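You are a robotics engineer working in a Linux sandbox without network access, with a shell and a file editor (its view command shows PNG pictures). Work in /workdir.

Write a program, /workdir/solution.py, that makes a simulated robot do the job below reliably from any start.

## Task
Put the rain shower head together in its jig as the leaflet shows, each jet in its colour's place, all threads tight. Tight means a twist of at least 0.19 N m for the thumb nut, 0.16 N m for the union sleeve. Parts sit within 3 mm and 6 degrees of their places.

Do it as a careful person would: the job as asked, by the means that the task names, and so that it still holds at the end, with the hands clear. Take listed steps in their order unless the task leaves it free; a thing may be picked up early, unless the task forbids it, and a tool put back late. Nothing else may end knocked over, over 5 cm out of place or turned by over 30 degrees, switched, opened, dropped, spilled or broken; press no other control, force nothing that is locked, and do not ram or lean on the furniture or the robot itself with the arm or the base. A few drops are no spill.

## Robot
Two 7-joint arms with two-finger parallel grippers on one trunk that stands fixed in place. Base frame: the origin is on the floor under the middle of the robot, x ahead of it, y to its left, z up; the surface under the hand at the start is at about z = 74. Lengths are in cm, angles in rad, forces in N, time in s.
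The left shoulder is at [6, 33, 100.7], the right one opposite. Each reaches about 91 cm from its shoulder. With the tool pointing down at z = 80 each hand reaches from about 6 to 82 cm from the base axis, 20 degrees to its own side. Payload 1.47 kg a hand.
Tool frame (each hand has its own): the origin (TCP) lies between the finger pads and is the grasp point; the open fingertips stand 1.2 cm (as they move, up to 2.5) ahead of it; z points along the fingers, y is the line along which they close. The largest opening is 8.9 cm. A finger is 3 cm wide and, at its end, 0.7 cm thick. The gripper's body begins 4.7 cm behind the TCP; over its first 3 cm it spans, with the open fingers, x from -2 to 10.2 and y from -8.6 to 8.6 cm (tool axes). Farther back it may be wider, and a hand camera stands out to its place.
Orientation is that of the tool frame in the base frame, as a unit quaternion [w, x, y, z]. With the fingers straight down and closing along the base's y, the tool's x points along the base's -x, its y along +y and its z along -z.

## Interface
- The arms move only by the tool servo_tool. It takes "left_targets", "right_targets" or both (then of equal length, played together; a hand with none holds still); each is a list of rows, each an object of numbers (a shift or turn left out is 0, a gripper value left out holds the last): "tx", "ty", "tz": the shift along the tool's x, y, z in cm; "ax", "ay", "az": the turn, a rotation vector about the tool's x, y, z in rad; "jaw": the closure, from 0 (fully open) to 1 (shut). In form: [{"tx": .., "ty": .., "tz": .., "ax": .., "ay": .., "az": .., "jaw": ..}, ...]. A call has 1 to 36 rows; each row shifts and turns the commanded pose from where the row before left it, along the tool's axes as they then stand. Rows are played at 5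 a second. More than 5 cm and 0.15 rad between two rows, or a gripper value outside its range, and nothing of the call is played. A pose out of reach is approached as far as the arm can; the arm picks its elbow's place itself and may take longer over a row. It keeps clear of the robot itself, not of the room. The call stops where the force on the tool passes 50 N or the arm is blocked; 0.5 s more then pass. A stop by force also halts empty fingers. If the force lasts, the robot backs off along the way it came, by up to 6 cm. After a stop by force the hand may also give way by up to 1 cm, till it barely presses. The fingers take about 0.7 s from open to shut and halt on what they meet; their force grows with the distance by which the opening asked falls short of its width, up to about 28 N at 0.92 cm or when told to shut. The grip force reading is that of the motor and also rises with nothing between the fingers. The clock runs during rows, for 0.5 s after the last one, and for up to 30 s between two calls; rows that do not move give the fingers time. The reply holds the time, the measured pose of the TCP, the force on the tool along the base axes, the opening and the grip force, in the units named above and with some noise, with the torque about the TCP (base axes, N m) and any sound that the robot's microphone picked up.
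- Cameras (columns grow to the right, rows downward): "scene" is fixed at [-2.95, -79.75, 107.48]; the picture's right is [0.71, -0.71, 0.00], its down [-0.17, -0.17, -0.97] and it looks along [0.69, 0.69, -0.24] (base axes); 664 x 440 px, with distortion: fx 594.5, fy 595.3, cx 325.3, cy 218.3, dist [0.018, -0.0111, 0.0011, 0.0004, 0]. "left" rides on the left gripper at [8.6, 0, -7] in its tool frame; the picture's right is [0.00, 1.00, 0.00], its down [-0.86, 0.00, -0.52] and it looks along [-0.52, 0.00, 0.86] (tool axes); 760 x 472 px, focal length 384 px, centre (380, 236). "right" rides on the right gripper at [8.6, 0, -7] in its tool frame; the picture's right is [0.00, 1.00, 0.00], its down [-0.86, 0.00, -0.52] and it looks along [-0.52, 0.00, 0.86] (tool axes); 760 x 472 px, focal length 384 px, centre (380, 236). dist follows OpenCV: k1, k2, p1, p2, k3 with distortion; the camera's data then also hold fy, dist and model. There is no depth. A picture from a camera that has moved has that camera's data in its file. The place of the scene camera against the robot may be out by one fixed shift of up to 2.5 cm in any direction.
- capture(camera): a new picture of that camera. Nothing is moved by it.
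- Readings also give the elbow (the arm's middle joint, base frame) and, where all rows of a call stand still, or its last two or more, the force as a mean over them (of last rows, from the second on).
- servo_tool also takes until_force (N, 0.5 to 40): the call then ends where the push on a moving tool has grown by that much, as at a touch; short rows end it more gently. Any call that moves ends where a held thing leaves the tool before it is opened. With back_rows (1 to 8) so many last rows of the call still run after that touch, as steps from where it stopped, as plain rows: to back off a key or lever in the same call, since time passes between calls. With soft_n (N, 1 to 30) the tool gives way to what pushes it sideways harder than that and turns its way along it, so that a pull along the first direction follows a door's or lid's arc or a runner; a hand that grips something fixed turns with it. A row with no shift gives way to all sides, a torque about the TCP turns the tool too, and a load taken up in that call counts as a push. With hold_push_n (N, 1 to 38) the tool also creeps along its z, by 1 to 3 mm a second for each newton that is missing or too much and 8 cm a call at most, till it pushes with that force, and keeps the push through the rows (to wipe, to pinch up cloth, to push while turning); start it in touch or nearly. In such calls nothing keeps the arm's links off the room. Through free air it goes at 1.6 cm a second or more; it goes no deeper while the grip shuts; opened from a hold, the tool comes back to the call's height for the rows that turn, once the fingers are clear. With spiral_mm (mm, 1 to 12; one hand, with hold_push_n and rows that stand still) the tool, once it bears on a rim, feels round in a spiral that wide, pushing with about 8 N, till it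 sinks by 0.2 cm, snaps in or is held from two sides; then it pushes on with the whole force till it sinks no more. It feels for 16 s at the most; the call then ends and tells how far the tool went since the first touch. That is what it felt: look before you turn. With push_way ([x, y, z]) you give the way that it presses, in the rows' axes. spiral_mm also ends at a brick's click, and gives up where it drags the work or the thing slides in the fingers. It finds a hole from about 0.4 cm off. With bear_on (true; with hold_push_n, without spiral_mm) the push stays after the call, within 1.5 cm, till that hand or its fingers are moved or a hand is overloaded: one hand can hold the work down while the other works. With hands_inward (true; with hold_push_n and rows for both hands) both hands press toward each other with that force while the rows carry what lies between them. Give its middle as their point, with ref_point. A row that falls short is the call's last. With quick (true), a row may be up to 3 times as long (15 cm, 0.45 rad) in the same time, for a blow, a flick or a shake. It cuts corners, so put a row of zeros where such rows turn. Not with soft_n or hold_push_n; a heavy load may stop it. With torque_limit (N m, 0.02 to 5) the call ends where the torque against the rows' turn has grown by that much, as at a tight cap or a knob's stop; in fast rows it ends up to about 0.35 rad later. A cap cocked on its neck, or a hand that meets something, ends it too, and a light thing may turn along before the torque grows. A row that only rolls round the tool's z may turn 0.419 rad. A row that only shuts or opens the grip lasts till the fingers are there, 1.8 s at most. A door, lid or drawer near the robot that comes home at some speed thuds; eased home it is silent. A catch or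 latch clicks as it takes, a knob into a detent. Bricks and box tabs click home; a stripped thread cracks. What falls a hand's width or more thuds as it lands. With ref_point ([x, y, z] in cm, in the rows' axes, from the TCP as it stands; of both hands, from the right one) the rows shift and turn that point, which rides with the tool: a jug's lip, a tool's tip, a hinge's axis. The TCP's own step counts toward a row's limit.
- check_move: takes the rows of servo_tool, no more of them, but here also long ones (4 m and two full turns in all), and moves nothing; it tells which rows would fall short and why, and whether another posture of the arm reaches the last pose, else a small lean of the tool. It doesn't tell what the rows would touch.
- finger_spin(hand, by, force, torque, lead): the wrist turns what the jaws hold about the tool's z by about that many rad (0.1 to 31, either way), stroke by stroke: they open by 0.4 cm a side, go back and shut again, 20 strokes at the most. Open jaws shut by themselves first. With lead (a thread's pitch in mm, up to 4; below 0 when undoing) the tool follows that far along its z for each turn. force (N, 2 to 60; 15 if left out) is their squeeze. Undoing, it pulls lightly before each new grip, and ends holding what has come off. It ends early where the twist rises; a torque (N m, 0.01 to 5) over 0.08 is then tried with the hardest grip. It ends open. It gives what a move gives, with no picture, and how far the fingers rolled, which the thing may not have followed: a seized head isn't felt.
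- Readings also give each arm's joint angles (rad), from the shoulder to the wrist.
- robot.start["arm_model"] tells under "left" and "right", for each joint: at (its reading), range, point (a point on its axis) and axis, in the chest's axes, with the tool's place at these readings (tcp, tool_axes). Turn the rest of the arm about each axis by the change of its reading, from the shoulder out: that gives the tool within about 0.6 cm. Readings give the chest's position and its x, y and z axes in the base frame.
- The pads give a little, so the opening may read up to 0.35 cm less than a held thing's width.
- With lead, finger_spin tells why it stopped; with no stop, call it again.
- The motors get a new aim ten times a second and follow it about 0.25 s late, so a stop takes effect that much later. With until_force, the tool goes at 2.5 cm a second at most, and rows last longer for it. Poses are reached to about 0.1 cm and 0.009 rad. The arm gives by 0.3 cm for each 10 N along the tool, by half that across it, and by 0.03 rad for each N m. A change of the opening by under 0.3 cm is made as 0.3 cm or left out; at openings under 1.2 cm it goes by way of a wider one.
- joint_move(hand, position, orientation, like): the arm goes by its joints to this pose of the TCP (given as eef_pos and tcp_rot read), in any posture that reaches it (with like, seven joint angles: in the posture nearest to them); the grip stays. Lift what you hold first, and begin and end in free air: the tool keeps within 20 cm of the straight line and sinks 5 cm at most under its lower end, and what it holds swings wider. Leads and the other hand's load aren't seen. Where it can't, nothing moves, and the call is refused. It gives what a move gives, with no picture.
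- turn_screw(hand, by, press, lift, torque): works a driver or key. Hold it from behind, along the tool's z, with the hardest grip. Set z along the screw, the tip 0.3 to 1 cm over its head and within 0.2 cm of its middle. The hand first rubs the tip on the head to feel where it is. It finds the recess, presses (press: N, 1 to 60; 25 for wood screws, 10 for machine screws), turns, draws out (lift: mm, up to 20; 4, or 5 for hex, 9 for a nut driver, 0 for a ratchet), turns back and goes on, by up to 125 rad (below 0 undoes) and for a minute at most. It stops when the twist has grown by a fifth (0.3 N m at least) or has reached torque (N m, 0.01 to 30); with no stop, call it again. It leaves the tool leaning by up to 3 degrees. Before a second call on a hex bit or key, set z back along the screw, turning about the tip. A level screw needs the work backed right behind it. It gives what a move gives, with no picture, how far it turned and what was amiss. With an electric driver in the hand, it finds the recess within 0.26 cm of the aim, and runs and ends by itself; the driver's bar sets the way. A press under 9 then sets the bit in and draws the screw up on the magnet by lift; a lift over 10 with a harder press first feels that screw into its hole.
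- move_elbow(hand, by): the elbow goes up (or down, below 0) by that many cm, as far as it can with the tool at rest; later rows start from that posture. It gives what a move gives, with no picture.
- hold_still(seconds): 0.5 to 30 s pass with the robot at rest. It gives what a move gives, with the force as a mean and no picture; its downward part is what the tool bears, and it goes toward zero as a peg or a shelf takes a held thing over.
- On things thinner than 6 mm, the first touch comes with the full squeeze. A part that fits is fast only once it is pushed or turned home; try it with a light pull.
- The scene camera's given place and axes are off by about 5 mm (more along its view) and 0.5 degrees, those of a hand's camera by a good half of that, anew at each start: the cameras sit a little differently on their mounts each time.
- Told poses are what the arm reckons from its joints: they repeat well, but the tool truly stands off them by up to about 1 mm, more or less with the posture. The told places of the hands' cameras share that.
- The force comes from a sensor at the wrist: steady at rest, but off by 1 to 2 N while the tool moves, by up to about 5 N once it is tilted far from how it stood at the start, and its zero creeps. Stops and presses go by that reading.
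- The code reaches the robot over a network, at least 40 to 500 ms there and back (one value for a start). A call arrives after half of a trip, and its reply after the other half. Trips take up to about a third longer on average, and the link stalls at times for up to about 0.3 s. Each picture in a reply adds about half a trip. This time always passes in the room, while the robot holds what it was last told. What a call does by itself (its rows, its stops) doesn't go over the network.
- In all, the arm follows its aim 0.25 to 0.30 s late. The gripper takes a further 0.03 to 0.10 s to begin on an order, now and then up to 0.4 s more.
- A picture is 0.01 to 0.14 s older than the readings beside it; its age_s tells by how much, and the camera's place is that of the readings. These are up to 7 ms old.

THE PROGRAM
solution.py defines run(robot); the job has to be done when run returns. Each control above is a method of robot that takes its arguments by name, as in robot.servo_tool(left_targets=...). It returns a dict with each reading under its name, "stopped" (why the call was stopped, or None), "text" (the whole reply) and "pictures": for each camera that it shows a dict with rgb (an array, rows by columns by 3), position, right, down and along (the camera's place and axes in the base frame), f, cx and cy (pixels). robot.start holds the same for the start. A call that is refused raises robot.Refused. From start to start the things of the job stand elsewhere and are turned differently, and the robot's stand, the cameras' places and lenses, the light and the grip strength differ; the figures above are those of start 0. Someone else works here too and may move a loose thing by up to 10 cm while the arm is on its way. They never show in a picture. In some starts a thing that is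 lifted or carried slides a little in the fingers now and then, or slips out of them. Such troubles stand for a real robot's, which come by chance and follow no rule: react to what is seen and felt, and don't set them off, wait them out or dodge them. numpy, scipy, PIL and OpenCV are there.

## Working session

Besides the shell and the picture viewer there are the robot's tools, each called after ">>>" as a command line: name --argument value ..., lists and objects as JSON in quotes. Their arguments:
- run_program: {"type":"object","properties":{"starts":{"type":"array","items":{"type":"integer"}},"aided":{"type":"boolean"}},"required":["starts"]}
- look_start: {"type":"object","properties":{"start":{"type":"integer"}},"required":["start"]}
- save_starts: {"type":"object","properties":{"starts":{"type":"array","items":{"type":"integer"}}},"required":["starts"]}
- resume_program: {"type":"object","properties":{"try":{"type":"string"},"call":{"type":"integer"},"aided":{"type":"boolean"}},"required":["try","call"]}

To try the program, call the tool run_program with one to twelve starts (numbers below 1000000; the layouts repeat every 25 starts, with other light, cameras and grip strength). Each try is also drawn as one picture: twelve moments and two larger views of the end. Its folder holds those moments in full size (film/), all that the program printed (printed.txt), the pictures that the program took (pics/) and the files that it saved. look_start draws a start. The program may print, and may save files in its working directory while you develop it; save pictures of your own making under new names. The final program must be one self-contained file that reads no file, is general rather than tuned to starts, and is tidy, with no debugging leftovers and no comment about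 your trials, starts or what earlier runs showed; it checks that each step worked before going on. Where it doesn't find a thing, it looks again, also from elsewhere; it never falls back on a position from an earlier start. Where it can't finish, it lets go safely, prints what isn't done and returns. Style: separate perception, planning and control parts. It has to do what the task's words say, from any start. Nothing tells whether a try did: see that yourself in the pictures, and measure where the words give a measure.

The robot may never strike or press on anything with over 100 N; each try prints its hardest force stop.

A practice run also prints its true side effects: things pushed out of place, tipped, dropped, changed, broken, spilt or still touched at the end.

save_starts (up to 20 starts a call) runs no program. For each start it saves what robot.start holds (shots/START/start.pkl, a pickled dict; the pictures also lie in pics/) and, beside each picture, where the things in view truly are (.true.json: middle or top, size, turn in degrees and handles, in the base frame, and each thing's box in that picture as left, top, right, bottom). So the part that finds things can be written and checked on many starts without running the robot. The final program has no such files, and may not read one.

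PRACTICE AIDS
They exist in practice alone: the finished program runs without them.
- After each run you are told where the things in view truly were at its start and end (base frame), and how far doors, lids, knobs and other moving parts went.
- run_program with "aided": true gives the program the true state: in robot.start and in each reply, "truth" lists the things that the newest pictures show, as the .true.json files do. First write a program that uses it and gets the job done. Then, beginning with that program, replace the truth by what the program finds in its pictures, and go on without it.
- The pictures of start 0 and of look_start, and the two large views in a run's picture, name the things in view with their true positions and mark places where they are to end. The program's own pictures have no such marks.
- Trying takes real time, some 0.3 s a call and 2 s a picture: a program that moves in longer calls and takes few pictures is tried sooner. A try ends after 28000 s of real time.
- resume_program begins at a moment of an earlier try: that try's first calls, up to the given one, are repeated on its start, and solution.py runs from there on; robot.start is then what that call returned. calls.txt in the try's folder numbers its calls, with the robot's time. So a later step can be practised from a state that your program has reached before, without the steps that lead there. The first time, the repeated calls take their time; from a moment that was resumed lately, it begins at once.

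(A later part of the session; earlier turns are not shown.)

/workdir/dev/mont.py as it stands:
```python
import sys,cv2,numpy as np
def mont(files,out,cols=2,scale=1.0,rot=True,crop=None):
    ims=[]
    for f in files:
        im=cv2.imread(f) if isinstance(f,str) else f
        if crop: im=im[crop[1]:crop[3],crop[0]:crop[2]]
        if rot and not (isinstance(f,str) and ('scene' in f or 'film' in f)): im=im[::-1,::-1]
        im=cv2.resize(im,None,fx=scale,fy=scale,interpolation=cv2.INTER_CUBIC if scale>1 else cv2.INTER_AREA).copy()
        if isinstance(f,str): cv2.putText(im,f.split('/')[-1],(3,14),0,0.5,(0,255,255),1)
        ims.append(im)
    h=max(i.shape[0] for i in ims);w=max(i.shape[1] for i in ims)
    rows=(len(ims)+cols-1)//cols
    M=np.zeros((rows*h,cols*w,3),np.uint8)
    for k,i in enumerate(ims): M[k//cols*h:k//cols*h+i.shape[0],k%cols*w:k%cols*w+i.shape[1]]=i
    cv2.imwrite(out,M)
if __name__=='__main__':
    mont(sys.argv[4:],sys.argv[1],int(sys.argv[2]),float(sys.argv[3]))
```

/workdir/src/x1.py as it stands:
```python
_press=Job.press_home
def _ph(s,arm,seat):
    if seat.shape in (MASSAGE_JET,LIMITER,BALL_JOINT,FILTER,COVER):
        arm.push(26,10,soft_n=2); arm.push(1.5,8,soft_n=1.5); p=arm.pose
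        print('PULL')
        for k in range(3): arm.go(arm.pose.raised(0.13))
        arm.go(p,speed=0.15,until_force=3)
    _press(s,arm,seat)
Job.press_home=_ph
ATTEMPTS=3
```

```bash
cd /workdir && cat src/3_scene.py src/4_planning.py
```

```text
def block(middle, yaw, half_x, half_y, radius, top):
    """An obstacle: a rectangle, grown by radius, that reaches from the table up to top."""
    return [middle[0], middle[1], yaw, half_x, half_y, radius, top]


def frame_blocks(pose, middle, half_width, height):
    walls = pose(middle * heading(np.arange(4) * 90 * DEG) + height * UP)
    return [block(wall, pose.yaw + i * 90 * DEG, half_width, middle + half_width, 0, wall[2])
            for i, wall in enumerate(walls)]


def blocks_of(thing):
    shape, pose = thing.shape, thing.pose
    if shape is SEAL:
        return frame_blocks(pose, SEAL_WALL, shape.half - SEAL_WALL, shape.height)
    if shape is COVER:
        face = pose @ Pose(shape.height * UP)
        return [block(face.p, pose.yaw, shape.half, shape.half, 0, face.p[2])] + blocks_of(Thing(SPIGOT, face))
    if thing.upright:
        sections = shape.sections + ([(shape.ball[0], 0, sum(shape.ball))] if shape.ball else [])
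        return [block(pose.p, 0, 0, 0, r, pose.p[2] + z1) for r, _, z1 in sections]
    return [block(thing.middle, bearing(pose.axis), max(0, shape.height / 2 - 0.7) * np.sin(pose.tilt), 0,
                  shape.radius, thing.middle[2] + shape.depth(np.pi - pose.tilt))]


def plan_distance(points, blocks):
    """The distance, seen from above, from each point (rows) to each block (columns)."""
    x, y, yaw, half_x, half_y, radius, _ = np.reshape(blocks, (-1, 7)).T
    dx, dy = points[:, :1] - x, points[:, 1:2] - y
    u = abs(dx * np.cos(yaw) + dy * np.sin(yaw)) - half_x
    v = abs(dy * np.cos(yaw) - dx * np.sin(yaw)) - half_y
    return np.hypot(np.maximum(u, 0), np.maximum(v, 0)) + np.minimum(np.maximum(u, v), 0) - radius


class Scene:
    """What is known of the table and the things on it."""

    def __init__(self, views, plate, leaflet):
        self.plate, self.leaflet = plate, leaflet
        self.inland = cv2.distanceTransform(np.pad(find_table(views), 1), cv2.DIST_L2, 3)[1:-1, 1:-1] * CELL
        self.loose, self.built, self.clutter = [], [], []

    def note_clutter(self, views):
        """Takes what else lies on the table for obstacles."""
        cells = xyz(MAP_X, MAP_Y, TABLE_Z).reshape(-1, 3)
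        known = np.minimum(plan_distance(cells, self.blocks()).min(1), self.leaflet_distance(cells) - 6)
        bare = (known.reshape(MAP_X.shape) > 0.5) & (self.inland > 2)
        self.clutter = [block(middle, yaw, *half, 0, TABLE_Z + 1.7) for middle, yaw, half in find_clutter(views, bare)]

    def blocks(self, without=()):
        plate = self.plate
        found = [block(plate.p, plate.yaw, JIG_HALF, JIG_HALF, 0, plate.p[2])] + self.clutter
        found += frame_blocks(plate, JIG_HALF - 0.95, 0.95, RIM_HEIGHT)
        found += [block(foot, 0, 0, 0, STUD.radius, foot[2] + STUD.height) for foot in plate(STUD_FEET)]
        found += [b for thing in self.loose + self.built if thing not in without for b in blocks_of(thing)]
        return np.array(found)

    def leaflet_distance(self, points):
        u, v, w = self.leaflet.inverse()(points).T
        return np.max([w * np.cos(LEAFLET_SLOPE) - u * np.sin(LEAFLET_SLOPE), w - LEAFLET_HEIGHT,
                       abs(v) - LEAFLET_HALF - 0.5], axis=0)

    def from_edge(self, point):
        """How far the point lies inside the table's edge."""
        cell = np.round((point[:2] - [MAP_X[0, 0], MAP_Y[0, 0]]) / CELL).astype(int)
        return self.inland[tuple(np.clip(cell, 0, np.array(MAP_X.shape) - 1))]

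    def floors(self):
        """The blocks that are wide enough for a part to lie on."""
        return [b for b in self.blocks() if min(b[3:5]) > 2]

    def floor_at(self, point):
        return max([TABLE_Z] + [b[6] for b in self.floors() if plan_distance(point[None], b) < 0])

    def missing(self, shape):
        return KIT.get(shape, 1) - sum(thing.shape is shape for thing in self.loose + self.built)

    def has_room(self, point, gap):
        """Whether a small part can be there: on the table, and gap or more from other small things."""
        narrow = [b for b in self.blocks() if min(b[3:5]) < 0.5]
        return (self.from_edge(point) > 1 and self.leaflet_distance(point[None])[0] > 0
                and plan_distance(point[None], narrow).min() > gap)

    def take_stock(self, views):
        """Adds the missing parts that the views show."""
        for shape in (SEAL, COVER):
            if self.missing(shape):
                self._admit([find_flat(shape, views, TABLE_Z)], LIKELY)
        for finder, score in ((find_standing, SURE), (find_fallen, LIKELY)):
            self._admit([finder(shape, spot, floor, best_views(views, spot))
                         for shape in KIT if self.missing(shape)
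                         for spot, floor in self._candidates(shape, views)], score)

    def _candidates(self, shape, views):
        for floor in {TABLE_Z} | {b[6] for b in self.floors()}:
            for spot in spots(views, shape.colour, floor + min(0.7 * shape.height, 2.2)):
                if self.floor_at(spot) == floor and self.has_room(spot, 0.5) and best_views(views, spot):
                    yield spot, floor

    def _admit(self, things, score):
        for thing in sorted(things, key=lambda thing: -thing.score):
            fits = thing.shape not in KIT or self.has_room(thing.middle, 0.5)
            if thing.score > score and fits and self.missing(thing.shape):
                self.loose.append(thing)


# =============================================================================
# Planning
# =============================================================================

FINGERS_DOWN = np.diag([1.0, -1.0, -1.0])
WRIST_TO_TCP, WRIST_OFFSET, ARM_REACH = 24.7, 7.6, 63.3
YAW_RANGE = 145 * DEG       # of the wrist, either way from the direction in which the arm points
HAND_BALLS = np.array([[0, -3, -8.5, 3.5], [0, 3, -8.5, 3.5], [0, 0, -13, 5], [0, 0, -19, 5], [0, 0, -25, 5.5],
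                       [5, 0, -9.5, 2], [8.6, -2, -7.6, 2.9], [8.6, 2, -7.6, 2.9]])
GRIP_MARGIN, RELEASE_MARGIN = 1.5, 0.9      # of the opening over a part's width
LOOK_HEIGHT = 5.0


@dataclass(eq=False)
class Seat:
    """The place of one part in the shower head."""
    shape: object
    foot: np.ndarray        # in the face plate's frame
    entry: float            # how far it sinks from the first possible touch
    push: float             # that takes it home
    torque: float = 0.0     # that a thread is tightened to
    screw: float = 0.0      # how far the thread draws it in from foot

    def pose(self, scene):
        return scene.plate @ Pose(self.foot)


def leaflet_steps():
    """The seats in the order of the leaflet; like parts go in from left to right."""
    spigot_top = RIM_HEIGHT + COVER.height + SPIGOT.height
    limiter = spigot_top - 0.7
    ball = limiter + LIMITER.height - 0.5
    jets = sorted(zip(JET_FOR_HOLE, HOLES), key=lambda pair: -pair[1][1])
    studs = sorted(STUD_FEET, key=lambda foot: -foot[1])
    return ([Seat(shape, hole - 0.55 * UP, 0.55, 12) for shape, hole in jets]
            + [Seat(SEAL, 0 * UP, STUD.height, 5), Seat(COVER, RIM_HEIGHT * UP, STUD.height - RIM_HEIGHT, 12)]
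            + [Seat(NUT, foot + (STUD.height - 0.5) * UP, 0.5, 4, 0.26, 0.55) for foot in studs]
            + [Seat(LIMITER, limiter * UP, 0.7, 12), Seat(BALL_JOINT, ball * UP, 0.5, 8),
               Seat(SLEEVE, (spigot_top - 0.5) * UP, ball + BALL_JOINT.height - spigot_top + 0.5, 4, 0.23, 0.5),
               Seat(FILTER, (ball + BALL_JOINT.height - 1.0) * UP, 1.0, 12)])


def hand_rotation(yaw, lean, roll=0.0):
    """The tool's axes with the camera toward yaw and the fingers leaning that way from straight down."""
    return Rotation.from_euler("ZYX", [yaw, -lean, roll]).as_matrix() @ FINGERS_DOWN


def hand_angles(pose, shoulder):
    """Yaw, lean and roll of a tool pose; the yaw runs on through the wrist's whole range."""
    yaw, pitch, roll = Rotation.from_matrix(pose.R @ FINGERS_DOWN).as_euler("ZYX")
    outward = bearing(pose.p - shoulder)
    return np.array([outward + wrap(yaw - outward), -pitch, roll])


def between(start, goal, shoulder, shares):
    """Tool poses on the way from start to goal that keep the wrist within its range."""
    a, b = hand_angles(start, shoulder), hand_angles(goal, shoulder)
    return [Pose(start.p + share * (goal.p - start.p), hand_rotation(*(a + share * (b - a)))) for share in shares]


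def reach_cost(shoulder, pose):
    """0 where the arm holds the tool pose with ease, infinite where it can't."""
    joint = pose.p - WRIST_TO_TCP * pose.axis - shoulder
    wrist = joint - WRIST_OFFSET * unit(joint - (joint @ pose.axis) * pose.axis)
    twist = abs(wrap(pose.yaw - bearing(pose.p - shoulder)))
    lowest = shoulder[2] + joint[2] - WRIST_OFFSET * np.sin(pose.tilt)
    if np.linalg.norm(wrist) > ARM_REACH or np.hypot(*wrist[:2]) < 14 or twist > YAW_RANGE or lowest < TABLE_Z + 7:
        return np.inf
    crossing = max(0, -pose.p[1] * np.sign(shoulder[1]))
    return 1.5 * ramp(np.linalg.norm(wrist), ARM_REACH - 4, ARM_REACH) ** 2 + (twist / YAW_RANGE) ** 2 + crossing / 40


def hand_balls(opening):
    """Points with radii, in the tool frame, that cover the underside of the hand."""
    finger = [(x, y, 0) for x in (-1.5, -0.75, 0, 0.75, 1.5) for y in (0, 0.7)]
    finger += [(x, y, back) for x in (-1.5, 1.5) for y in (0, 0.7) for back in (1, 2, 3)]
    finger += [(x, 1.35, back) for x in (-0.6, 0.6) for back in (0.8, 2, 3.2)]
    finger += [(x, y, back) for x in (-1.9, 0, 1.9) for y, back in ((0, 4.1), (1.4, 4.2), (2.8, 5.8), (4.2, 7.5))]
    x, y, back = np.array(finger).T
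    return np.vstack([np.column_stack([x, side * (opening / 2 + y), fingertip(opening) - back, 0 * x])
                      for side in (-1, 1)] + [HAND_BALLS])


def part_balls(held):
    """The same for the underside of a held part."""
    shape = held.shape
    if shape in KIT:
        points = [circle(r, z) for r, *ends in shape.sections for z in ends]
    else:
        points = [square(half, 0)[::2] for half in ((shape.half, 6, 4, 2) if shape is COVER else (shape.half,))]
    return np.insert(held.pose(np.vstack(points)[:, :3]), 3, 0, axis=1)


class Room:
    """The free space round the things of a scene."""

    def __init__(self, scene, without=()):
        self.scene, self.blocks = scene, scene.blocks(without)

    def clearance(self, pose, balls):
        """The least gap of the balls at pose. Heights are well known, so gaps in height count fourfold."""
        points, radii = pose(balls[:, :3]), balls[:, 3:]
        near = self.blocks[plan_distance(pose.p[None], self.blocks)[0] < 20]
        over = 4 * (points[:, 2:] - radii - near[:, 6])
        gaps = np.maximum(plan_distance(points, near) - radii, over)
        return min(gaps.min(initial=np.inf), 4 * (points[:, 2:] - radii - TABLE_Z).min(),
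                   (self.scene.leaflet_distance(points) - 1.3 * radii[:, 0]).min())

    def cost(self, shoulder, pose, balls):
        """How awkward it is to bring the hand down to pose; infinite where it can't be done."""
        cost = max(reach_cost(shoulder, pose), reach_cost(shoulder, pose.raised(8)))
        if cost == np.inf:
            return cost
        gap = self.clearance(pose, balls)
        return cost + 2.5 * ramp(gap, 0.8, 0.15) ** 2 if gap > 0.15 else np.inf

    def lift_clear(self, pose, balls):
        while self.clearance(pose.raised(-0.6), balls) < 0.8:
            pose = pose.raised(0.5)
        return pose

    def route(self, shoulder, start, goal, balls):
        """The corners of a low way from start to goal that passes over everything, or None."""
        lowest = max(start.p[2], goal.p[2])
        ways = sorted(itertools.product(np.arange(0, 26, 1.0), (0, 10, 20)), key=lambda way: way[0] + 0.7 * way[1])
        for rise, retreat in ways:
            ends = [pose.raised(lowest + rise - pose.p[2]) for pose in (start, goal)]
            way = [ends[0], *(end.shifted([-retreat, 0, 0]) for end in ends if retreat), ends[1]]
            if all(self._passable(shoulder, a, b, balls) for a, b in zip(way, way[1:])):
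                return way + [goal]
        return None

    def _passable(self, shoulder, start, goal, balls):
        swing = abs(hand_angles(start, shoulder) - hand_angles(goal, shoulder)).sum()
        steps = int(np.linalg.norm(goal.p - start.p) / 1.5 + swing / 0.15) + 2
        return all(reach_cost(shoulder, pose) < np.inf and self.clearance(pose.raised(-1.0), balls) > 1.2
                   for pose in between(start, goal, shoulder, np.arange(1, steps) / steps))


def pinch(point, under, rotation, width):
    """The tool pose that takes point between the pads, their lowest corner this far under it."""
    lean = np.arcsin(rotation[2, 0])
    aside = -0.6 * np.clip(lean / (25 * DEG), -1, 1)
    depth = np.clip((under - (1.5 - abs(aside)) * abs(np.sin(lean))) / np.cos(lean), -0.4, 1.0)
    return Pose(point - rotation @ [aside, 0, fingertip(width) - depth], rotation)


@dataclass
class Move:
    """A way to take a part with one arm and put it somewhere."""
    cost: float
    arm: object
    pick: Pose
    place: Pose
    width: float


YAWS = np.arange(-180, 180, 15) * DEG


def grips(thing, floor, leans):
    """Yields the tool poses, with the width between the pads, in which the thing can be gripped."""
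    shape, pose, hold = thing.shape, thing.pose, thing.shape.hold
    if shape is SEAL:
        for wall, side, lean in itertools.product(np.arange(4) * 90 * DEG, (-90 * DEG, 90 * DEG), leans):
            point = SEAL_WALL * heading(wall) + hold.pinch * UP
            yield pose @ pinch(point, hold.pinch - hold.lowest, hand_rotation(wall + side, lean), hold.width), hold.width
    elif shape is COVER or thing.upright:
        for yaw, lean in itertools.product(YAWS, leans):
            yield pose @ pinch(hold.pinch * UP, hold.pinch - hold.lowest, hand_rotation(yaw, lean), hold.width), hold.width
    else:
        radius, z0, z1 = max(shape.sections)
        point = pose(UP * (hold.pinch if z0 < hold.pinch < z1 else (z0 + z1) / 2))
        yaws = YAWS if pose.tilt > 170 * DEG else bearing(pose.axis) + np.array([0, np.pi])
        for yaw, lean in itertools.product(yaws, leans):
            yield pinch(point, min(1.1, point[2] - floor - 0.17), hand_rotation(yaw, lean), 2 * radius), 2 * radius


def set_down(held, middle, yaw, tilt=0.0):
    """The tool pose, its camera toward yaw, that has the held part's middle at middle and its top
    leaning that way by tilt."""
    up = held.pose.axis
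    sideways = unit(np.array([0, -1.0, 0]) + up[1] * up)
    R = turn(yaw * UP) @ turn([0, tilt, 0]) @ np.array([np.cross(sideways, up), sideways, up])
    return Pose(middle - R @ held.middle, R)


def seated_poses(held, goal):
    """The tool poses that have the held part at goal, or turned there in a way that makes no difference."""
    if held.shape in KIT:
        return [set_down(held, goal(held.shape.middle), yaw) for yaw in YAWS]
    return [goal.turned(quarter * 90 * DEG * UP, goal.p) @ held.pose.inverse() for quarter in range(4)]


def aligned(held, tool, goal):
    """The tool pose next to tool that has the held part at goal."""
    if held.shape in KIT:
        return set_down(held, goal(held.shape.middle), bearing(np.cross(UP, tool.R[:, 1])))
    return max(seated_poses(held, goal), key=lambda pose: np.trace(pose.R.T @ tool.R))


def hook_poses(held, place):
    """The way in for the seal frame, which shrinks in a grip: tipped, its far wall goes
    down behind the far studs, is drawn against them, and is laid level round all four."""
    seal = place @ held.pose
    across = place.R[:, 1] * np.sign(place.R[:, 1] @ (seal.p - place.p))
    wall = seal.p - SEAL_WALL * across
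    tipped = place.turned(7 * DEG * np.cross(UP, across), wall)
    over = STUD.height + 0.35
    return [tipped.raised(over + 2.5).shifted(3.5 * across), tipped.raised(over).shifted(3.5 * across),
            tipped.raised(over), place.raised(1.3)]


def pick_options(room, arms, thing, leans):
    """Yields cost, arm, tool pose, width and the part as held, for each way to pick the thing up."""
    for pose, width in grips(thing, room.scene.floor_at(thing.middle), leans):
        for arm in arms:
            cost = room.cost(arm.shoulder, pose, hand_balls(width + GRIP_MARGIN))
            if cost < np.inf:
                yield cost, arm, pose, width, Thing(thing.shape, pose.inverse() @ thing.pose)


def cheapest_picks(room, arms, thing, leans):
    """Of the picks that leave the part alike in the same hand, the cheapest."""
    best = {}
    for option in sorted(pick_options(room, arms, thing, leans), key=lambda option: option[0]):
        _, arm, _, _, held = option
        attitude = held.pose.axis if thing.shape in KIT else held.pose.R.ravel()
        best.setdefault((arm, *np.round(attitude * 20 + 0.25)), option)
    return list(best.values())


def plan_fitting(scene, arms, thing, seat):
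    """The best move that takes the thing straight to its seat, or None."""
    room, moves = Room(scene, [thing]), []
    righting = thing.shape in KIT and not thing.upright
    if righting and thing.shape not in (BALL_JOINT, FILTER):
        return None
    leans = np.array([-28, -20, -10, 0] if righting else [0, 10, 20, 28, 36]) * DEG
    for cost, arm, pick, width, held in cheapest_picks(room, arms, thing, leans):
        balls = hand_balls(width + RELEASE_MARGIN)
        for place in seated_poses(held, seat.pose(scene)):
            if thing.shape is SEAL and room.clearance(hook_poses(held, place)[1], part_balls(held)) < 0.2:
                continue
            total = cost + room.cost(arm.shoulder, place, balls) + abs(np.pi - place.tilt) / (30 * DEG)
            moves.append(Move(total, arm, pick, place, width))
    return cheapest(moves)


def cheapest(moves):
    return min((move for move in moves if move.cost < np.inf), key=lambda move: move.cost, default=None)


def free_spots(room, thing, near):
    """A few bare places on the table with room for the thing, the handiest first."""
    scene = room.scene
    size = thing.shape.height / 2 + 2.5 if thing.shape in KIT else 1.42 * thing.shape.half + 0.5
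    cells = xyz(MAP_X, MAP_Y, TABLE_Z)[::5, ::5][scene.inland[::5, ::5] > size + 3]
    gap = np.minimum(plan_distance(cells, room.blocks).min(1), scene.leaflet_distance(cells) - 3) - size
    cost = np.linalg.norm(cells[:, :2] - near[:2], axis=1) - 4 * np.minimum(gap, 4)
    chosen = []
    for cell in cells[gap > 0][np.argsort(cost[gap > 0])]:
        if len(chosen) < 6 and all(flat_distance(cell, other) > 9 for other in chosen):
            chosen.append(cell)
    return chosen


def plan_regrip(scene, arms, thing, seat):
    """The best move that leaves the thing on the table in a handier place or attitude, or None."""
    room, shape, moves = Room(scene, [thing]), thing.shape, []
    handy = np.array([min(scene.plate.p[0] - 10, 55), seat.pose(scene).p[1] + 0.3 * thing.middle[1], TABLE_Z])
    tilts = [(0.0, 0.0)]
    if shape in KIT and not thing.upright:
        tilts = [(tilt, 2 * tilt) for tilt in np.arange(0, shape.steady, 4 * DEG)] + [(max(shape.rests), 5.0)]
    places = free_spots(room, thing, handy)
    for cost, arm, pick, width, held in cheapest_picks(room, arms, thing, np.array([-28, -15, 0, 15, 30, 42, 54]) * DEG):
        balls = hand_balls(width + GRIP_MARGIN)
        for (rank, spot), (tilt, penalty), yaw in itertools.product(enumerate(places), tilts, YAWS[8:17:2]):
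            depth = shape.depth(tilt) if shape in KIT else shape.middle[2]
            place = set_down(held, spot + depth * UP, yaw, tilt)
            total = cost + room.cost(arm.shoulder, place, balls) + penalty + 0.4 * rank + abs(np.pi - pick.tilt)
            moves.append(Move(total, arm, pick, place, width))
    return cheapest(moves)


@dataclass
class Stroke:
    """How an arm turns a threaded part: from the first yaw, clockwise, to the last."""
    merit: float
    arm: object
    lean: float
    first: float
    last: float

    def pose(self, thing, yaw):
        hold = thing.shape.hold
        return pinch(thing.pose.p + hold.pinch * UP, hold.pinch - hold.lowest, hand_rotation(yaw, self.lean), hold.width)


def plan_stroke(scene, arms, thing):
    """The stroke that turns the thing fast and with ease, or None."""
    room, strokes = Room(scene, [thing]), []
    balls = hand_balls(thing.shape.hold.width + RELEASE_MARGIN)
    for arm, lean in itertools.product(arms, np.array([0, 12, 20, 28, 36, 44]) * DEG):
        yaws = bearing(thing.pose.p - arm.shoulder) + np.arange(140, -141, -10) * DEG * (0.5 if lean else 1)
        poses = [Stroke(0, arm, lean, yaw, yaw).pose(thing, yaw) for yaw in yaws]
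        usable = [reach_cost(arm.shoulder, pose.shifted(1.5 * unit(pose.p - arm.shoulder))) < np.inf
                  and room.clearance(pose, balls) > 0.5 for pose in poses]
        for ok, run in itertools.groupby(zip(usable, yaws), key=lambda pair: pair[0]):
            run = [yaw for _, yaw in run]
            sweep = run[0] - run[-1]
            if ok and sweep > 25 * DEG:
                pace = sweep / (5 + sweep * (3 if lean else 1))
                ease = 1 - 0.4 * lean - flat_distance(arm.shoulder, thing.pose.p) / 400
                strokes.append(Stroke(pace * ease, arm, lean, run[0], run[-1]))
    return max(strokes, key=lambda stroke: stroke.merit, default=None)


def sighting(tool, point, height=0.0):
    """The tool pose, shifted level, from which the camera shows point in its middle column,
    this far (in focal lengths) over the picture's middle."""
    camera = tool @ CAMERA_IN_TOOL
    ray = camera.R @ [0, -height, 1]
    return tool.shifted(point - camera.p - ray * (point[2] - camera.p[2]) / ray[2])


def viewpoints(scene, arm, point, height, count):
    """Up to count tool poses, this high over point, that show it from sides as different as can be."""
    room, balls = Room(scene), hand_balls(0)
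    poses = [sighting(Pose(point + height * UP, hand_rotation(yaw, lean * DEG)), point, 0.15)
             for yaw in YAWS[::2] for lean in (0, 15, 30, 45)]
    options = [(room.cost(arm.shoulder, pose, balls), pose) for pose in poses if room.clearance(pose, balls) > 1.5]
    options = [(cost, pose, unit(pose(CAMERA_IN_TOOL.p) - point)) for cost, pose in options if cost < np.inf]
    chosen = []
    while options and len(chosen) < count:
        def worth(option):
            spread = [np.linalg.norm(option[2] - other[2]) + 0.3 * abs(wrap(option[1].yaw - other[1].yaw))
                      for other in chosen]
            return min(spread, default=0) - 0.3 * option[0]
        chosen.append(options.pop(int(np.argmax([worth(option) for option in options]))))
    return sorted((pose for _, pose, _ in chosen), key=lambda pose: hand_angles(pose, arm.shoulder)[0])
```

```bash
cd /workdir && cat src/5_control.py src/6_job.py
```

```text
# =============================================================================
# Control
# =============================================================================

FREE_SPEED, CARRY_SPEED = 4.8, 3.2      # cm a row
TURN_SPEED, ROLL_SPEED = 0.14, 0.41     # rad a row
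MAX_ROWS = 36


class Trouble(Exception):
    """A step didn't go as planned; it may be tried again."""


class Slipped(Trouble):
    """The held part has left the fingers."""


def jaw(opening):
    return {"jaw": float(np.clip(1 - opening / MAX_OPENING, 0, 1))}


def row(start, goal):
    step = start.inverse() @ goal
    values = np.r_[step.p, Rotation.from_matrix(step.R).as_rotvec()].round(5)
    return {key: float(value) for key, value in zip(("tx", "ty", "tz", "ax", "ay", "az"), values) if value}


def eased(rows_at_full_speed):
    """The share of a way that is done after each row, with a gentle start and end."""
    for count in itertools.count(1):
        speeds = np.minimum(np.minimum(np.arange(1, count + 1) / 2, np.arange(count, 0, -1) / 3), 1)
        if speeds.sum() >= rows_at_full_speed:
            return np.cumsum(speeds) / speeds.sum()


class Arm:
    """One arm with its gripper and camera. Its poses are in the frame that both arms share."""

    def __init__(self, robot, side):
        self.robot, self.side = robot, side
        self.sign = 1 if side == "left" else -1
        self.shoulder = np.add(robot.start["chest position"], robot.start["arm_model"][side]["point"][0])
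        self.camera = Camera()
        self.reading_offset = np.zeros(3)
        self.held = None        # the part between the fingers, with its pose in the tool frame
        self.read(robot.start)

    def read(self, reply):
        w, x, y, z = reply[f"{self.side}_tcp_rot"]
        self.pose = Pose(reply[f"{self.side}_eef_pos"] + self.reading_offset, Rotation.from_quat([x, y, z, w]).as_matrix())
        self.force, self.torque, self.joints = (np.array(reply[f"{self.side}_{name}"])
                                                for name in ("ft_force", "torque", "joint angles"))
        self.opening = reply[f"{self.side}_gripper_width"]

    def look(self):
        view = View(self.robot.capture(camera=self.side)["pictures"][self.side], self.camera, self.opening)
        self.reading_offset += view.tool.p - self.pose.p
        self.pose = view.tool
        return view

    def play(self, rows, **options):
        """Plays the rows. Tells whether one of the options ended them early."""
        for first in range(0, len(rows), MAX_ROWS):
            reply = self.robot.servo_tool(**{f"{self.side}_targets": rows[first:first + MAX_ROWS]}, **options)
            self.read(reply)
            if reply["stopped"] and "left the tool" in reply["stopped"]:
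                raise Slipped(f"a part slipped out of the {self.side} hand")
            if reply["stopped"] and not options:
                raise Trouble(f"the {self.side} arm {reply['stopped']}")
            if reply["stopped"]:
                return True
        return False

    def go(self, *goals, speed=FREE_SPEED, opening=None, **options):
        """Moves through the goals. Tells whether one of the options ended the move early."""
        poses = [self.pose]
        for goal in goals:
            swing = np.linalg.norm(hand_angles(goal, self.shoulder) - hand_angles(poses[-1], self.shoulder))
            length = max(np.linalg.norm(goal.p - poses[-1].p) / speed, swing / TURN_SPEED)
            if length > 0.02 or goal is goals[-1]:
                poses += between(poses[-1], goal, self.shoulder, eased(length))
        rows = [row(a, b) for a, b in zip(poses, poses[1:])]
        if opening is not None:
            rows[len(rows) // 2].update(jaw(opening))
        ended_early = self.play(rows, **options)
        if not ended_early and np.linalg.norm(self.pose.p - goals[-1].p) > 1.2:
            raise Trouble(f"the {self.side} arm fell short of its aim")
        return ended_early

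    def align(self, goal, tolerance=0.04):
        """Corrects what is left of a move to goal."""
        for _ in range(5):
            error = self.pose.inverse() @ goal
            if (flat_distance(self.pose.p, goal.p) < tolerance and abs(self.pose.p[2] - goal.p[2]) < 0.1
                    and Rotation.from_matrix(error.R).magnitude() < 0.008):
                return
            self.go(goal)

    def push(self, force, rows=6, **options):
        """Bears down with this force."""
        self.play([{}] * rows, hold_push_n=force, push_way=[float(v) for v in -self.pose.R[2]], **options)

    def grip(self, width, squeeze=1.0):
        """Shuts the fingers on something this wide. Tells whether they met it."""
        self.play([jaw(width + 0.45), jaw(width - squeeze if squeeze < 1 else 0)])
        return max(0.15, width - 0.55) < self.opening < width + 0.35

    def open(self, opening):
        self.held = None
        self.play([jaw(opening)])

    def twist(self, axis_point):
        """The torque on the tool about the upright line through axis_point."""
        return self.torque[2] + np.cross(self.pose.p - axis_point, self.force)[2] / 100

    def swing(self, stroke, thing, start, end, speed, **options):
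        """Turns the hand round the thing's axis. Tells whether one of the options ended that early."""
        yaws = np.linspace(start, end, int(abs(end - start) / speed) + 2)
        poses = [stroke.pose(thing, yaw) for yaw in yaws]
        return self.play([row(a, b) for a, b in zip(poses, poses[1:])], **options)


# =============================================================================
# The job
# =============================================================================

ATTEMPTS = 10               # for each step of the leaflet
SURVEY_HEIGHT = TABLE_Z + 27
SURVEYS = [[(47, 17), (70, 17), (72, 44), (49, 44)],        # x, and y to each arm's own side
           [(42, 33), (60, 52), (78, 30), (58, 30), (52, 4)]]


class Job:
    def __init__(self, robot):
        self.robot = robot
        self.arms = [Arm(robot, "right"), Arm(robot, "left")]
        self.to_do = leaflet_steps()
        self.scene = None

    def run(self):
        self.get_bearings()
        while self.to_do:
            seat = self.to_do[0]
            thing = self.persist(self.fit_part, seat)
            if seat.torque:
                self.persist(self.tighten, thing, seat)
            self.to_do.pop(0)
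            print(f"{seat.shape.name}: fitted")

    def persist(self, step, *arguments):
        for _ in range(ATTEMPTS):
            try:
                return step(*arguments)
            except (Trouble, self.robot.Refused) as trouble:
                print(f"{self.to_do[0].shape.name}: {trouble}")
                self.let_go()
        raise Trouble(f"gave up on the {self.to_do[0].shape.name}")

    # ---- getting about ----

    @staticmethod
    def rest_pose(arm):
        return Pose([40, 47 * arm.sign, SURVEY_HEIGHT], hand_rotation(20 * DEG * arm.sign, 25 * DEG))

    def travel(self, arm, goal, opening=None):
        """Brings the arm to goal over whatever stands between, with the other arm out of the way."""
        for other in self.arms:
            if other is not arm and flat_distance(other.pose.p, self.rest_pose(other).p) > 3:
                self.follow_route(other, self.rest_pose(other))
        self.follow_route(arm, goal, opening)

    def follow_route(self, arm, goal, opening=None):
        way = [goal]
        if self.scene:
            balls = [hand_balls(arm.opening), part_balls(arm.held) if arm.held else hand_balls(opening or 0)]
            way = Room(self.scene).route(arm.shoulder, arm.pose, goal, np.vstack(balls))
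        if way is None:
            raise Trouble(f"the {arm.side} arm has no clear way")
        arm.go(*way, speed=CARRY_SPEED if arm.held else FREE_SPEED, opening=opening)

    def let_go(self):
        for arm in self.arms:
            if arm.held:
                arm.open(arm.held.shape.hold.width + RELEASE_MARGIN)
                arm.go(arm.pose.raised(4))

    # ---- looking ----

    def survey(self, places):
        views = []
        for arm in self.arms:
            for x, y in places:
                self.travel(arm, Pose([x, y * arm.sign, SURVEY_HEIGHT], hand_rotation(0, 30 * DEG)), 0)
                views.append(arm.look())
        return views

    def look_round(self, arm, point, height, count):
        views = []
        for pose in viewpoints(self.scene, arm, point, height, count):
            self.travel(arm, pose, 0)
            arm.play([{}])
            views.append(arm.look())
        return views

    def get_bearings(self):
        """Finds the jig, the leaflet and the parts, and calibrates the cameras on the face plate."""
        views = [View(self.robot.start["pictures"][arm.side], arm.camera, arm.opening) for arm in self.arms]
        for arm in self.arms:
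            rest = self.rest_pose(arm)
            arm.go(Pose(rest.p - [0, 12 * arm.sign, 0], hand_rotation(-90 * DEG * arm.sign, 0)), rest, opening=0)
        for places in SURVEYS:
            views += self.survey(places)
            plate, leaflet = find_flat(face_plate(), views, TABLE_Z + PLATE_LEVEL), find_leaflet(views)
            if plate.score > 0.2 and leaflet:
                break
        else:
            raise Trouble("the jig and its leaflet are not in sight")
        plate = plate.pose.raised(TABLE_Z + PLATE_LEVEL - plate.pose.p[2])
        self.scene = Scene(views, plate, leaflet)
        for arm in self.arms[::-1]:
            close = self.look_round(arm, plate.p, 12, 3)
            far = [view for view in views if view.camera is arm.camera and view.sees(plate(HOLES)).all()]
            own = calibrate(arm.camera, close + far, plate)
            if match(face_plate(), own, close)[0] < LIKELY:
                raise Trouble(f"the {arm.side} camera doesn't make out the face plate")
            arm.camera.offset = plate.p - own.p
            self.scene.plate = Pose(plate.p, own.R)
        self.scene.take_stock(views)
        self.scene.note_clutter(views)

    def search(self, shape, near):
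        """Looks for a missing part: round the place where it was, then all over the table."""
        arm = min(self.arms, key=lambda arm: flat_distance(arm.shoulder, near))
        spot = np.array([*near[:2], TABLE_Z])
        looks = [lambda: self.look_round(arm, spot, 17, 2)]
        looks += [lambda places=places: self.survey(places) for places in SURVEYS]
        for look in looks:
            if self.scene.missing(shape):
                self.scene.take_stock(look())

    def choose(self, seat):
        """A loose part for the seat, a move for it, and whether that move ends at the seat."""
        if not any(thing.shape is seat.shape for thing in self.scene.loose):
            self.search(seat.shape, self.scene.plate.p)
        things = sorted((thing for thing in self.scene.loose if thing.shape is seat.shape),
                        key=lambda thing: (self.scene.floor_at(thing.middle) == TABLE_Z, -thing.middle[1]))
        for thing, planner in itertools.product(things, (plan_fitting, plan_regrip)):
            move = planner(self.scene, self.arms, thing, seat)
            if move:
                return thing, move, planner is plan_fitting
        raise Trouble("there is no way to grip it" if things else "it is nowhere in sight")

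    # ---- handling ----

    def pick(self, thing, move):
        """Looks at the thing from close by and grips it. Tells whether it was still there."""
        arm, shape = move.arm, thing.shape
        self.travel(arm, move.pick.raised(LOOK_HEIGHT), move.width + GRIP_MARGIN)
        arm.play([{}])
        seen = settle(shape, thing.pose, [arm.look()], 0.8)
        self.scene.loose.remove(thing)
        if seen.score < LIKELY:
            self.search(shape, thing.middle)
            return False
        pick = move.pick.shifted(seen.middle - thing.middle)
        if shape not in KIT or 10 * DEG < thing.pose.tilt < 170 * DEG:
            pick = seen.pose @ thing.pose.inverse() @ move.pick
        touched = arm.go(pick.raised(0.7), speed=0.5, until_force=5) or arm.go(pick, speed=0.4, until_force=5)
        if touched or not arm.grip(move.width, 0.75 if shape in JET_FOR_HOLE else 1):
            arm.open(move.width + GRIP_MARGIN)
            arm.go(arm.pose.raised(LOOK_HEIGHT))
            self.search(shape, thing.middle)
            return False
        view = arm.look()
        held = view.tool.inverse() @ seen.pose
        held.p[1] += (pick.inverse() @ seen.pose).p[1] - held.p[1]
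        axes = turn(view.tool.yaw * UP)
        seen = settle(shape, view.tool @ held, [view], 0.15, [0.15, 0.1, 0.02, 0.01, 0.02, 0.05], axes)
        arm.held = Thing(shape, view.tool.inverse() @ seen.pose, seen.score)
        return True

    def check_hold(self, arm, view):
        """Measures anew how the held part lies in the fingers, if it has slid."""
        held = arm.held
        pose = view.tool @ held.pose
        if match(held.shape, pose, [view])[0] < 0.8 * held.score:
            seen = settle(held.shape, pose, [view], 0.6, [0.3, 0.03, 0.3, 0.02, 0.2, 0.02], view.tool.R)
            arm.held = Thing(held.shape, view.tool.inverse() @ seen.pose, seen.score)
        if held.shape in KIT:
            view.hide(view.tool(part_balls(arm.held)[:, :3]), 3)

    def put_down(self, move):
        arm, shape = move.arm, move.arm.held.shape
        self.travel(arm, move.place.raised(1.5))
        arm.go(move.place.raised(-0.5), speed=0.15, until_force=2)
        where = arm.pose(arm.held.middle)
        arm.open(move.width + GRIP_MARGIN)
        arm.go(arm.pose.raised(LOOK_HEIGHT), speed=1.5)
        self.search(shape, where)

    def fit_part(self, seat):
        """Brings a part to the seat, by way of the table if it has to be gripped anew."""
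        for _ in range(ATTEMPTS):
            thing, move, direct = self.choose(seat)
            if direct and seat.shape not in KIT:
                self.locate(seat, self.look_round(move.arm, self.scene.plate.p, 11, 1))
            if not self.pick(thing, move):
                continue
            try:
                if direct:
                    return self.lay_seal(move, seat) if seat.shape is SEAL else self.insert(move, seat)
                self.put_down(move)
            except Slipped as slip:
                print(f"{seat.shape.name}: {slip}")
                where = move.arm.pose(move.arm.held.middle)
                move.arm.held = None
                move.arm.go(move.arm.pose.raised(3))
                self.search(seat.shape, where)
        raise Trouble("it doesn't come to hand")

    def locate(self, seat, views):
        """Where the seat is now: the face plate has some play in the jig."""
        scene, goal = self.scene, seat.pose(self.scene)
        if seat.shape in (*JET_FOR_HOLE, SEAL, COVER):
            filled = [i for i, hole in enumerate(scene.plate(HOLES))
                      if any(flat_distance(hole, thing.middle) < 1 for thing in scene.built if thing.shape in KIT)]
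            seen = settle(face_plate(filled), scene.plate, views, 0.4, [1, 1, 0.03, 0, 0, 0.03])
            if seen.score > 0.25:
                scene.plate = seen.pose.raised(scene.plate.p[2] - seen.pose.p[2])
                return seat.pose(scene)
        else:
            mark = {NUT: STUD_END, LIMITER: SPIGOT, BALL_JOINT: LIMITER}.get(seat.shape, PIPE_END)
            seen = settle(mark, goal.raised(seat.entry - mark.height), views, 0.5, [1, 1, 0.01, 0, 0, 0])
            if seen.score > 0.25:
                return Pose([*seen.pose.p[:2], goal.p[2]], goal.R)
        raise Trouble("its seat can't be made out")

    def insert(self, move, seat):
        arm, shape, goal = move.arm, seat.shape, seat.pose(self.scene)
        hover = move.place.raised(seat.entry + 2.5)
        if shape in KIT:
            hover = sighting(hover, goal.p + seat.entry * UP, 0.05)
        hover = Room(self.scene).lift_clear(hover, np.vstack([hand_balls(arm.opening), part_balls(arm.held)]))
        for attempt in range(4):
            self.travel(arm, hover)
            arm.play([{}])
            view = arm.look()
            self.check_hold(arm, view)
            if shape in KIT:
                goal = self.locate(seat, [view])
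            home = aligned(arm.held, move.place, goal)
            arm.go(home.raised(arm.pose.p[2] - home.p[2]), home.raised(seat.entry + 0.6), speed=1.5)
            arm.align(home.raised(seat.entry + 0.3))
            arm.go(home.raised(-0.4), speed=0.15, until_force=3)
            if arm.pose.p[2] - home.p[2] > 0.25 and attempt:
                arm.push(8, spiral_mm=3)
            if arm.pose.p[2] - home.p[2] < 0.25:
                break
        else:
            raise Trouble("it doesn't go in")
        self.press_home(arm, seat)
        return self.release(move, seat, goal)

    def press_home(self, arm, seat):
        arm.push(seat.push, soft_n=2)
        if seat.push > 4:
            arm.push(1.5, soft_n=1.5)

    def lay_seal(self, move, seat):
        arm, goal = move.arm, seat.pose(self.scene)
        self.travel(arm, move.place.raised(seat.entry + 3))
        arm.play([{}])
        self.check_hold(arm, arm.look())
        home = aligned(arm.held, move.place, goal)
        over, behind, hooked, level = hook_poses(arm.held, home)
        arm.go(over, speed=1.5)
        arm.align(over, 0.08)
        if arm.go(behind, speed=0.4, until_force=4) or arm.go(hooked, speed=0.4, until_force=15):
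            raise Trouble("it catches on a stud")
        arm.go(level, speed=0.4, until_force=15)
        arm.align(level, 0.06)
        arm.go(home.raised(-0.3), speed=0.15, until_force=5)
        return self.release(move, seat, goal)

    def release(self, move, seat, goal):
        arm, shape = move.arm, seat.shape
        depth = (arm.pose @ arm.held.pose).p[2] - goal.p[2]
        arm.open(move.width + RELEASE_MARGIN)
        arm.go(arm.pose.raised(4 if shape in KIT else 9), speed=1.5)
        seen = settle(shape, goal, [arm.look()], 0.4)
        if seen.score < 0.3:
            self.search(shape, goal.p)
            raise Trouble("it isn't in its seat")
        self.scene.built.append(seen)
        return seen

    def tighten(self, thing, seat):
        stroke = plan_stroke(self.scene, self.arms, thing)
        if not stroke:
            raise Trouble("there is no room to turn it")
        arm, width = stroke.arm, thing.shape.hold.width
        speed = TURN_SPEED if stroke.lean else ROLL_SPEED
        axis = Thing(thing.shape, thing.pose.raised(-0.35))
        start = stroke.pose(axis, stroke.first)
        self.travel(arm, start.raised(4), width + RELEASE_MARGIN)
        arm.go(start, speed=0.5, until_force=5)
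        turned = 0
        while turned < 70:
            arm.align(start, 0.07)
            idle = arm.twist(axis.pose.p)
            if not arm.grip(width):
                raise Trouble("it isn't between the fingers")
            if turned < 5:
                arm.push(3, rows=3)
            stopped = arm.swing(stroke, axis, stroke.first, stroke.last, speed, torque_limit=0.12)
            yaw = hand_angles(arm.pose, arm.shoulder)[0]
            while stopped and yaw > stroke.last and arm.twist(axis.pose.p) - idle < seat.torque:
                arm.swing(stroke, axis, yaw, yaw - 0.06, speed)
                yaw -= 0.06
            turned += stroke.first - yaw
            tight = arm.twist(axis.pose.p) - idle >= seat.torque
            arm.open(width + RELEASE_MARGIN)
            if tight:
                arm.go(arm.pose.raised(4), speed=1.5)
                thing.pose = thing.pose.raised(-seat.screw)
                settle(thing.shape, thing.pose, [arm.look()], 0.4)
                print("turned", turned)
                return
            arm.swing(stroke, axis, yaw, stroke.first, speed)
        raise Trouble("it doesn't come tight")


def run(robot):
    job = Job(robot)
    try:
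        job.run()
    except (Trouble, robot.Refused) as trouble:
        print(f"Stopped: {trouble}. Not done: {', '.join(seat.shape.name for seat in job.to_do)}.")
    for arm in job.arms:
        job.follow_route(arm, job.rest_pose(arm))
```

```bash
cd /workdir && cat src/9_dev.py x1.py; cat dev/lib.py; ls runs | tail -20
```

```text
# ---------------- development wrapper ----------------
import sys, time, pickle, traceback
np.set_printoptions(precision=2, suppress=True, linewidth=200)
class Dev: call=0; t=0; truth=[]; crops=[]; fits=[]; quiet=False; job=None
def _f(v): return '['+' '.join(f'{x:.2f}' for x in np.ravel(v))+']'
def _who():
    return '/'.join([f.name for f in traceback.extract_stack() if f.name in vars(Job) and f.name not in('run','persist','fit_part','follow_route')][-2:])
class Spy:
    def __init__(s, robot): s.r=robot; s.start=robot.start; s.Refused=robot.Refused
    def __getattr__(s, name):
        def call(**kw):
            r=getattr(s.r,name)(**kw); Dev.call+=1; Dev.t=r.get('t',Dev.t); Dev.truth=r.get('truth',Dev.truth)
            if name!='capture':
                h=kw.get('hand') or ('left' if 'left_targets' in kw else 'right'); rows=kw.get(h+'_targets',[])
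                a=[a for a in Dev.job.arms if a.side==h][0]; a.read(r)
                o={k:v for k,v in kw.items() if not k.endswith('targets') and k!='push_way'}
                print(f'  #{Dev.call} {Dev.t} {_who()} {h[0]} n{len(rows)}',o or '',_f(a.pose.p),np.round(hand_angles(a.pose,a.shoulder)[:2]/DEG).astype(int),'F',a.force,'Tz',a.torque[2],'w',a.opening,r[h+'_gripper_force'],'J',a.joints[[0,2,4,6]].round(1),('STOP '+r['stopped'].split('): ')[-1][:48]) if r['stopped'] else '',('HEARD '+str(r['heard'])) if r.get('heard') else '',[l[:150] for l in r['text'].split('\n') if 'short' in l] or '')
            return r
        return call
def _crop(view,shape,pose,label,size=200):
    c=pose(shape.middle); u=view.project(c); d=view.pose.inverse()(c)[2]
    s=size/2/((3.0 if isinstance(shape,Round) else 12)*384/d)
    M=np.array([[s,0,size/2-s*u[0]],[0,s,size/2-s*u[1]]])
    im=(255*(cv2.warpAffine(view.rgb[...,::-1].copy(),M,(size,size)).clip(0,255)/255)**0.7).astype(np.uint8)
    for q in view.outline(shape,pose)[1]@M[:,:2].T+M[:,2]:
        if 0<=q[0]<size-1 and 0<=q[1]<size-1: im[int(q[1]):int(q[1])+2,int(q[0]):int(q[0])+2]=(255,0,255)
    im=im[::-1,::-1].copy(); cv2.putText(im,label,(2,12),0,0.42,(0,0,0),3); cv2.putText(im,label,(2,12),0,0.42,(0,255,255)); return im
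def _true(shape,pose):
    c=pose(shape.middle); T=[t for t in Dev.truth if t['name']==shape.name]
    if not T: return ''
    t=min(T,key=lambda t:np.linalg.norm(t['centre']-c)); return f"TRUE-est {_f(t['centre']-c)} tilt {t['tilt']} yaw {t['yaw']}" if np.linalg.norm(t['centre']-c)<25 else ''
def _note(tag,th,views,old=None):
    print(f' SEE #{Dev.call} {tag} {th.shape.name} {_f(th.pose.p)} tilt {th.pose.tilt/DEG:.1f} yaw {th.pose.yaw/DEG:.1f} score {th.score:.2f}',('d '+_f(th.pose.p-old.p)) if old else '',_true(th.shape,th.pose))
    if views: Dev.crops.append((Dev.call,tag,th.shape.name,cv2.imencode('.jpg',_crop(views[-1],th.shape,th.pose,f'{Dev.call} {tag[-10:]} {th.score:.2f}'),[1,92])[1]))
_settle=settle
def settle(shape,pose,views,*a):
    th=_settle(shape,pose,views,*a)
    if not Dev.quiet:
        _note(_who(),th,views,pose); Dev.fits.append((Dev.call,_who(),shape.name,pose.p,pose.R,th.pose.p,th.pose.R,[v.tag for v in views],a))
    return th
_vinit=View.__init__
def _vi(s,picture,camera,opening):
    _vinit(s,picture,camera,opening); s.tag=(Dev.call,[a.side for a in Dev.job.arms if a.camera is camera][0],opening); Dev.views.append((s.tag,Dev.truth))
View.__init__=_vi; Dev.views=[]; Dev.stocks=[]
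_stock=Scene.take_stock
def _st(s,views,*a,**k):
    old=list(s.loose); t=time.process_time(); Dev.quiet=True
    Dev.stocks.append((Dev.call,[v.tag for v in views],s.plate.p,s.plate.R,s.leaflet.p,s.leaflet.R,list(s.clutter),[[(x.shape.name,x.pose.p,x.pose.R) for x in l] for l in(s.loose,s.built)]))
    r=_stock(s,views,*a,**k); Dev.quiet=False
    for th in s.loose:
        if th not in old: _note('stock',th,best_views(views,th.middle)[:1])
    print(' STOCK missing',[(k.name,s.missing(k)) for k in(*KIT,SEAL,COVER) if s.missing(k)],'cpu',round(time.process_time()-t,1))
    for k in(*KIT,SEAL,COVER):
        if s.missing(k): print('   true',[(t['centre'],t['tilt']) for t in Dev.truth if t['name']==k.name])
    return r
Scene.take_stock=_st
_jinit=Job.__init__
def _ji(s,robot): _jinit(s,robot); Dev.job=s; experiment(s)
Job.__init__=_ji
def experiment(job): pass
_run=run
def run(robot):
    out=sys.stdout; sys.stdout=open('log.txt','w',buffering=1); t=time.time()
    try: _run(Spy(robot))
    except Exception: traceback.print_exc(file=sys.stdout); print('CRASH',file=out)
    finally:
        print('real',time.time()-t,'cpu',time.process_time())
        pickle.dump(dict(crops=Dev.crops,fits=Dev.fits,views=Dev.views,stocks=Dev.stocks,cams={a.side:(a.camera.mount,a.camera.offset) for a in Dev.job.arms}),open('dev.pkl','wb'))
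        print('left',len(Dev.job.to_do),'real',int(time.time()-t),file=out)
import sys,glob,json,pickle,time,os
sys.path.insert(0,'/workdir/dev')
from top import load
from mont import mont
for _f in sorted(glob.glob('/workdir/src/[0-8]_*.py')): exec(compile(open(_f).read(),_f,'exec'))
np.set_printoptions(precision=2,suppress=True,linewidth=170)
def crop(view,shape,pose,size=200,half=None,label='',dots=True):
    c=pose(shape.middle); u=view.project(c); d=view.pose.inverse()(c)[2]
    h=(half or (3.2 if isinstance(shape,Round) else 12))*384/d; s=size/2/h
    M=np.array([[s,0,size/2-s*u[0]],[0,s,size/2-s*u[1]]])
    src=(255*(view.rgb[...,::-1]/255)**0.7); src[view.clear==0]*=[1.3,0.8,0.8]
    im=cv2.warpAffine(src,M,(size,size),flags=cv2.INTER_CUBIC).clip(0,255).astype(np.uint8)
    if dots:
      for q in view.outline(shape,pose)[1]@M[:,:2].T+M[:,2]:
        if 0<=q[0]<size-1 and 0<=q[1]<size-1: im[int(q[1]):int(q[1])+2,int(q[0]):int(q[0])+2]=(255,0,255)
    im=im[::-1,::-1].copy(); cv2.putText(im,label,(2,12),0,0.42,(0,255,255)); return im
003_start0
004_start0
005_start0
006_start0
007_start0
008_start0
009_start0
010_start0
011_start0
012_start0
013_start0
014_start100
014_start101
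014_start102
014_start103cat: x1.py: No such file or directory
```

```bash
cd /workdir && cat src/x1.py; tail -12 solution.py; cat dev/mont.py
```

```text
_press=Job.press_home
def _ph(s,arm,seat):
    if seat.shape in (MASSAGE_JET,LIMITER,BALL_JOINT,FILTER,COVER):
        arm.push(26,10,soft_n=2); arm.push(1.5,8,soft_n=1.5); p=arm.pose
        print('PULL')
        for k in range(3): arm.go(arm.pose.raised(0.13))
        arm.go(p,speed=0.15,until_force=3)
    _press(s,arm,seat)
Job.press_home=_ph
ATTEMPTS=3
        pickle.dump(dict(crops=Dev.crops,fits=Dev.fits,views=Dev.views,stocks=Dev.stocks,cams={a.side:(a.camera.mount,a.camera.offset) for a in Dev.job.arms}),open('dev.pkl','wb'))
        print('left',len(Dev.job.to_do),'real',int(time.time()-t),file=out)
_press=Job.press_home
def _ph(s,arm,seat):
    if seat.shape in (MASSAGE_JET,LIMITER,BALL_JOINT,FILTER,COVER):
        arm.push(26,10,soft_n=2); arm.push(1.5,8,soft_n=1.5); p=arm.pose
        print('PULL')
        for k in range(3): arm.go(arm.pose.raised(0.13))
        arm.go(p,speed=0.15,until_force=3)
    _press(s,arm,seat)
Job.press_home=_ph
ATTEMPTS=3
import sys,cv2,numpy as np
def mont(files,out,cols=2,scale=1.0,rot=True,crop=None):
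    ims=[]
    for f in files:
        im=cv2.imread(f) if isinstance(f,str) else f
        if crop: im=im[crop[1]:crop[3],crop[0]:crop[2]]
        if rot and not (isinstance(f,str) and ('scene' in f or 'film' in f)): im=im[::-1,::-1]
        im=cv2.resize(im,None,fx=scale,fy=scale,interpolation=cv2.INTER_CUBIC if scale>1 else cv2.INTER_AREA).copy()
        if isinstance(f,str): cv2.putText(im,f.split('/')[-1],(3,14),0,0.5,(0,255,255),1)
        ims.append(im)
    h=max(i.shape[0] for i in ims);w=max(i.shape[1] for i in ims)
    rows=(len(ims)+cols-1)//cols
    M=np.zeros((rows*h,cols*w,3),np.uint8)
    for k,i in enumerate(ims): M[k//cols*h:k//cols*h+i.shape[0],k%cols*w:k%cols*w+i.shape[1]]=i
    cv2.imwrite(out,M)
if __name__=='__main__':
    mont(sys.argv[4:],sys.argv[1],int(sys.argv[2]),float(sys.argv[3]))
```

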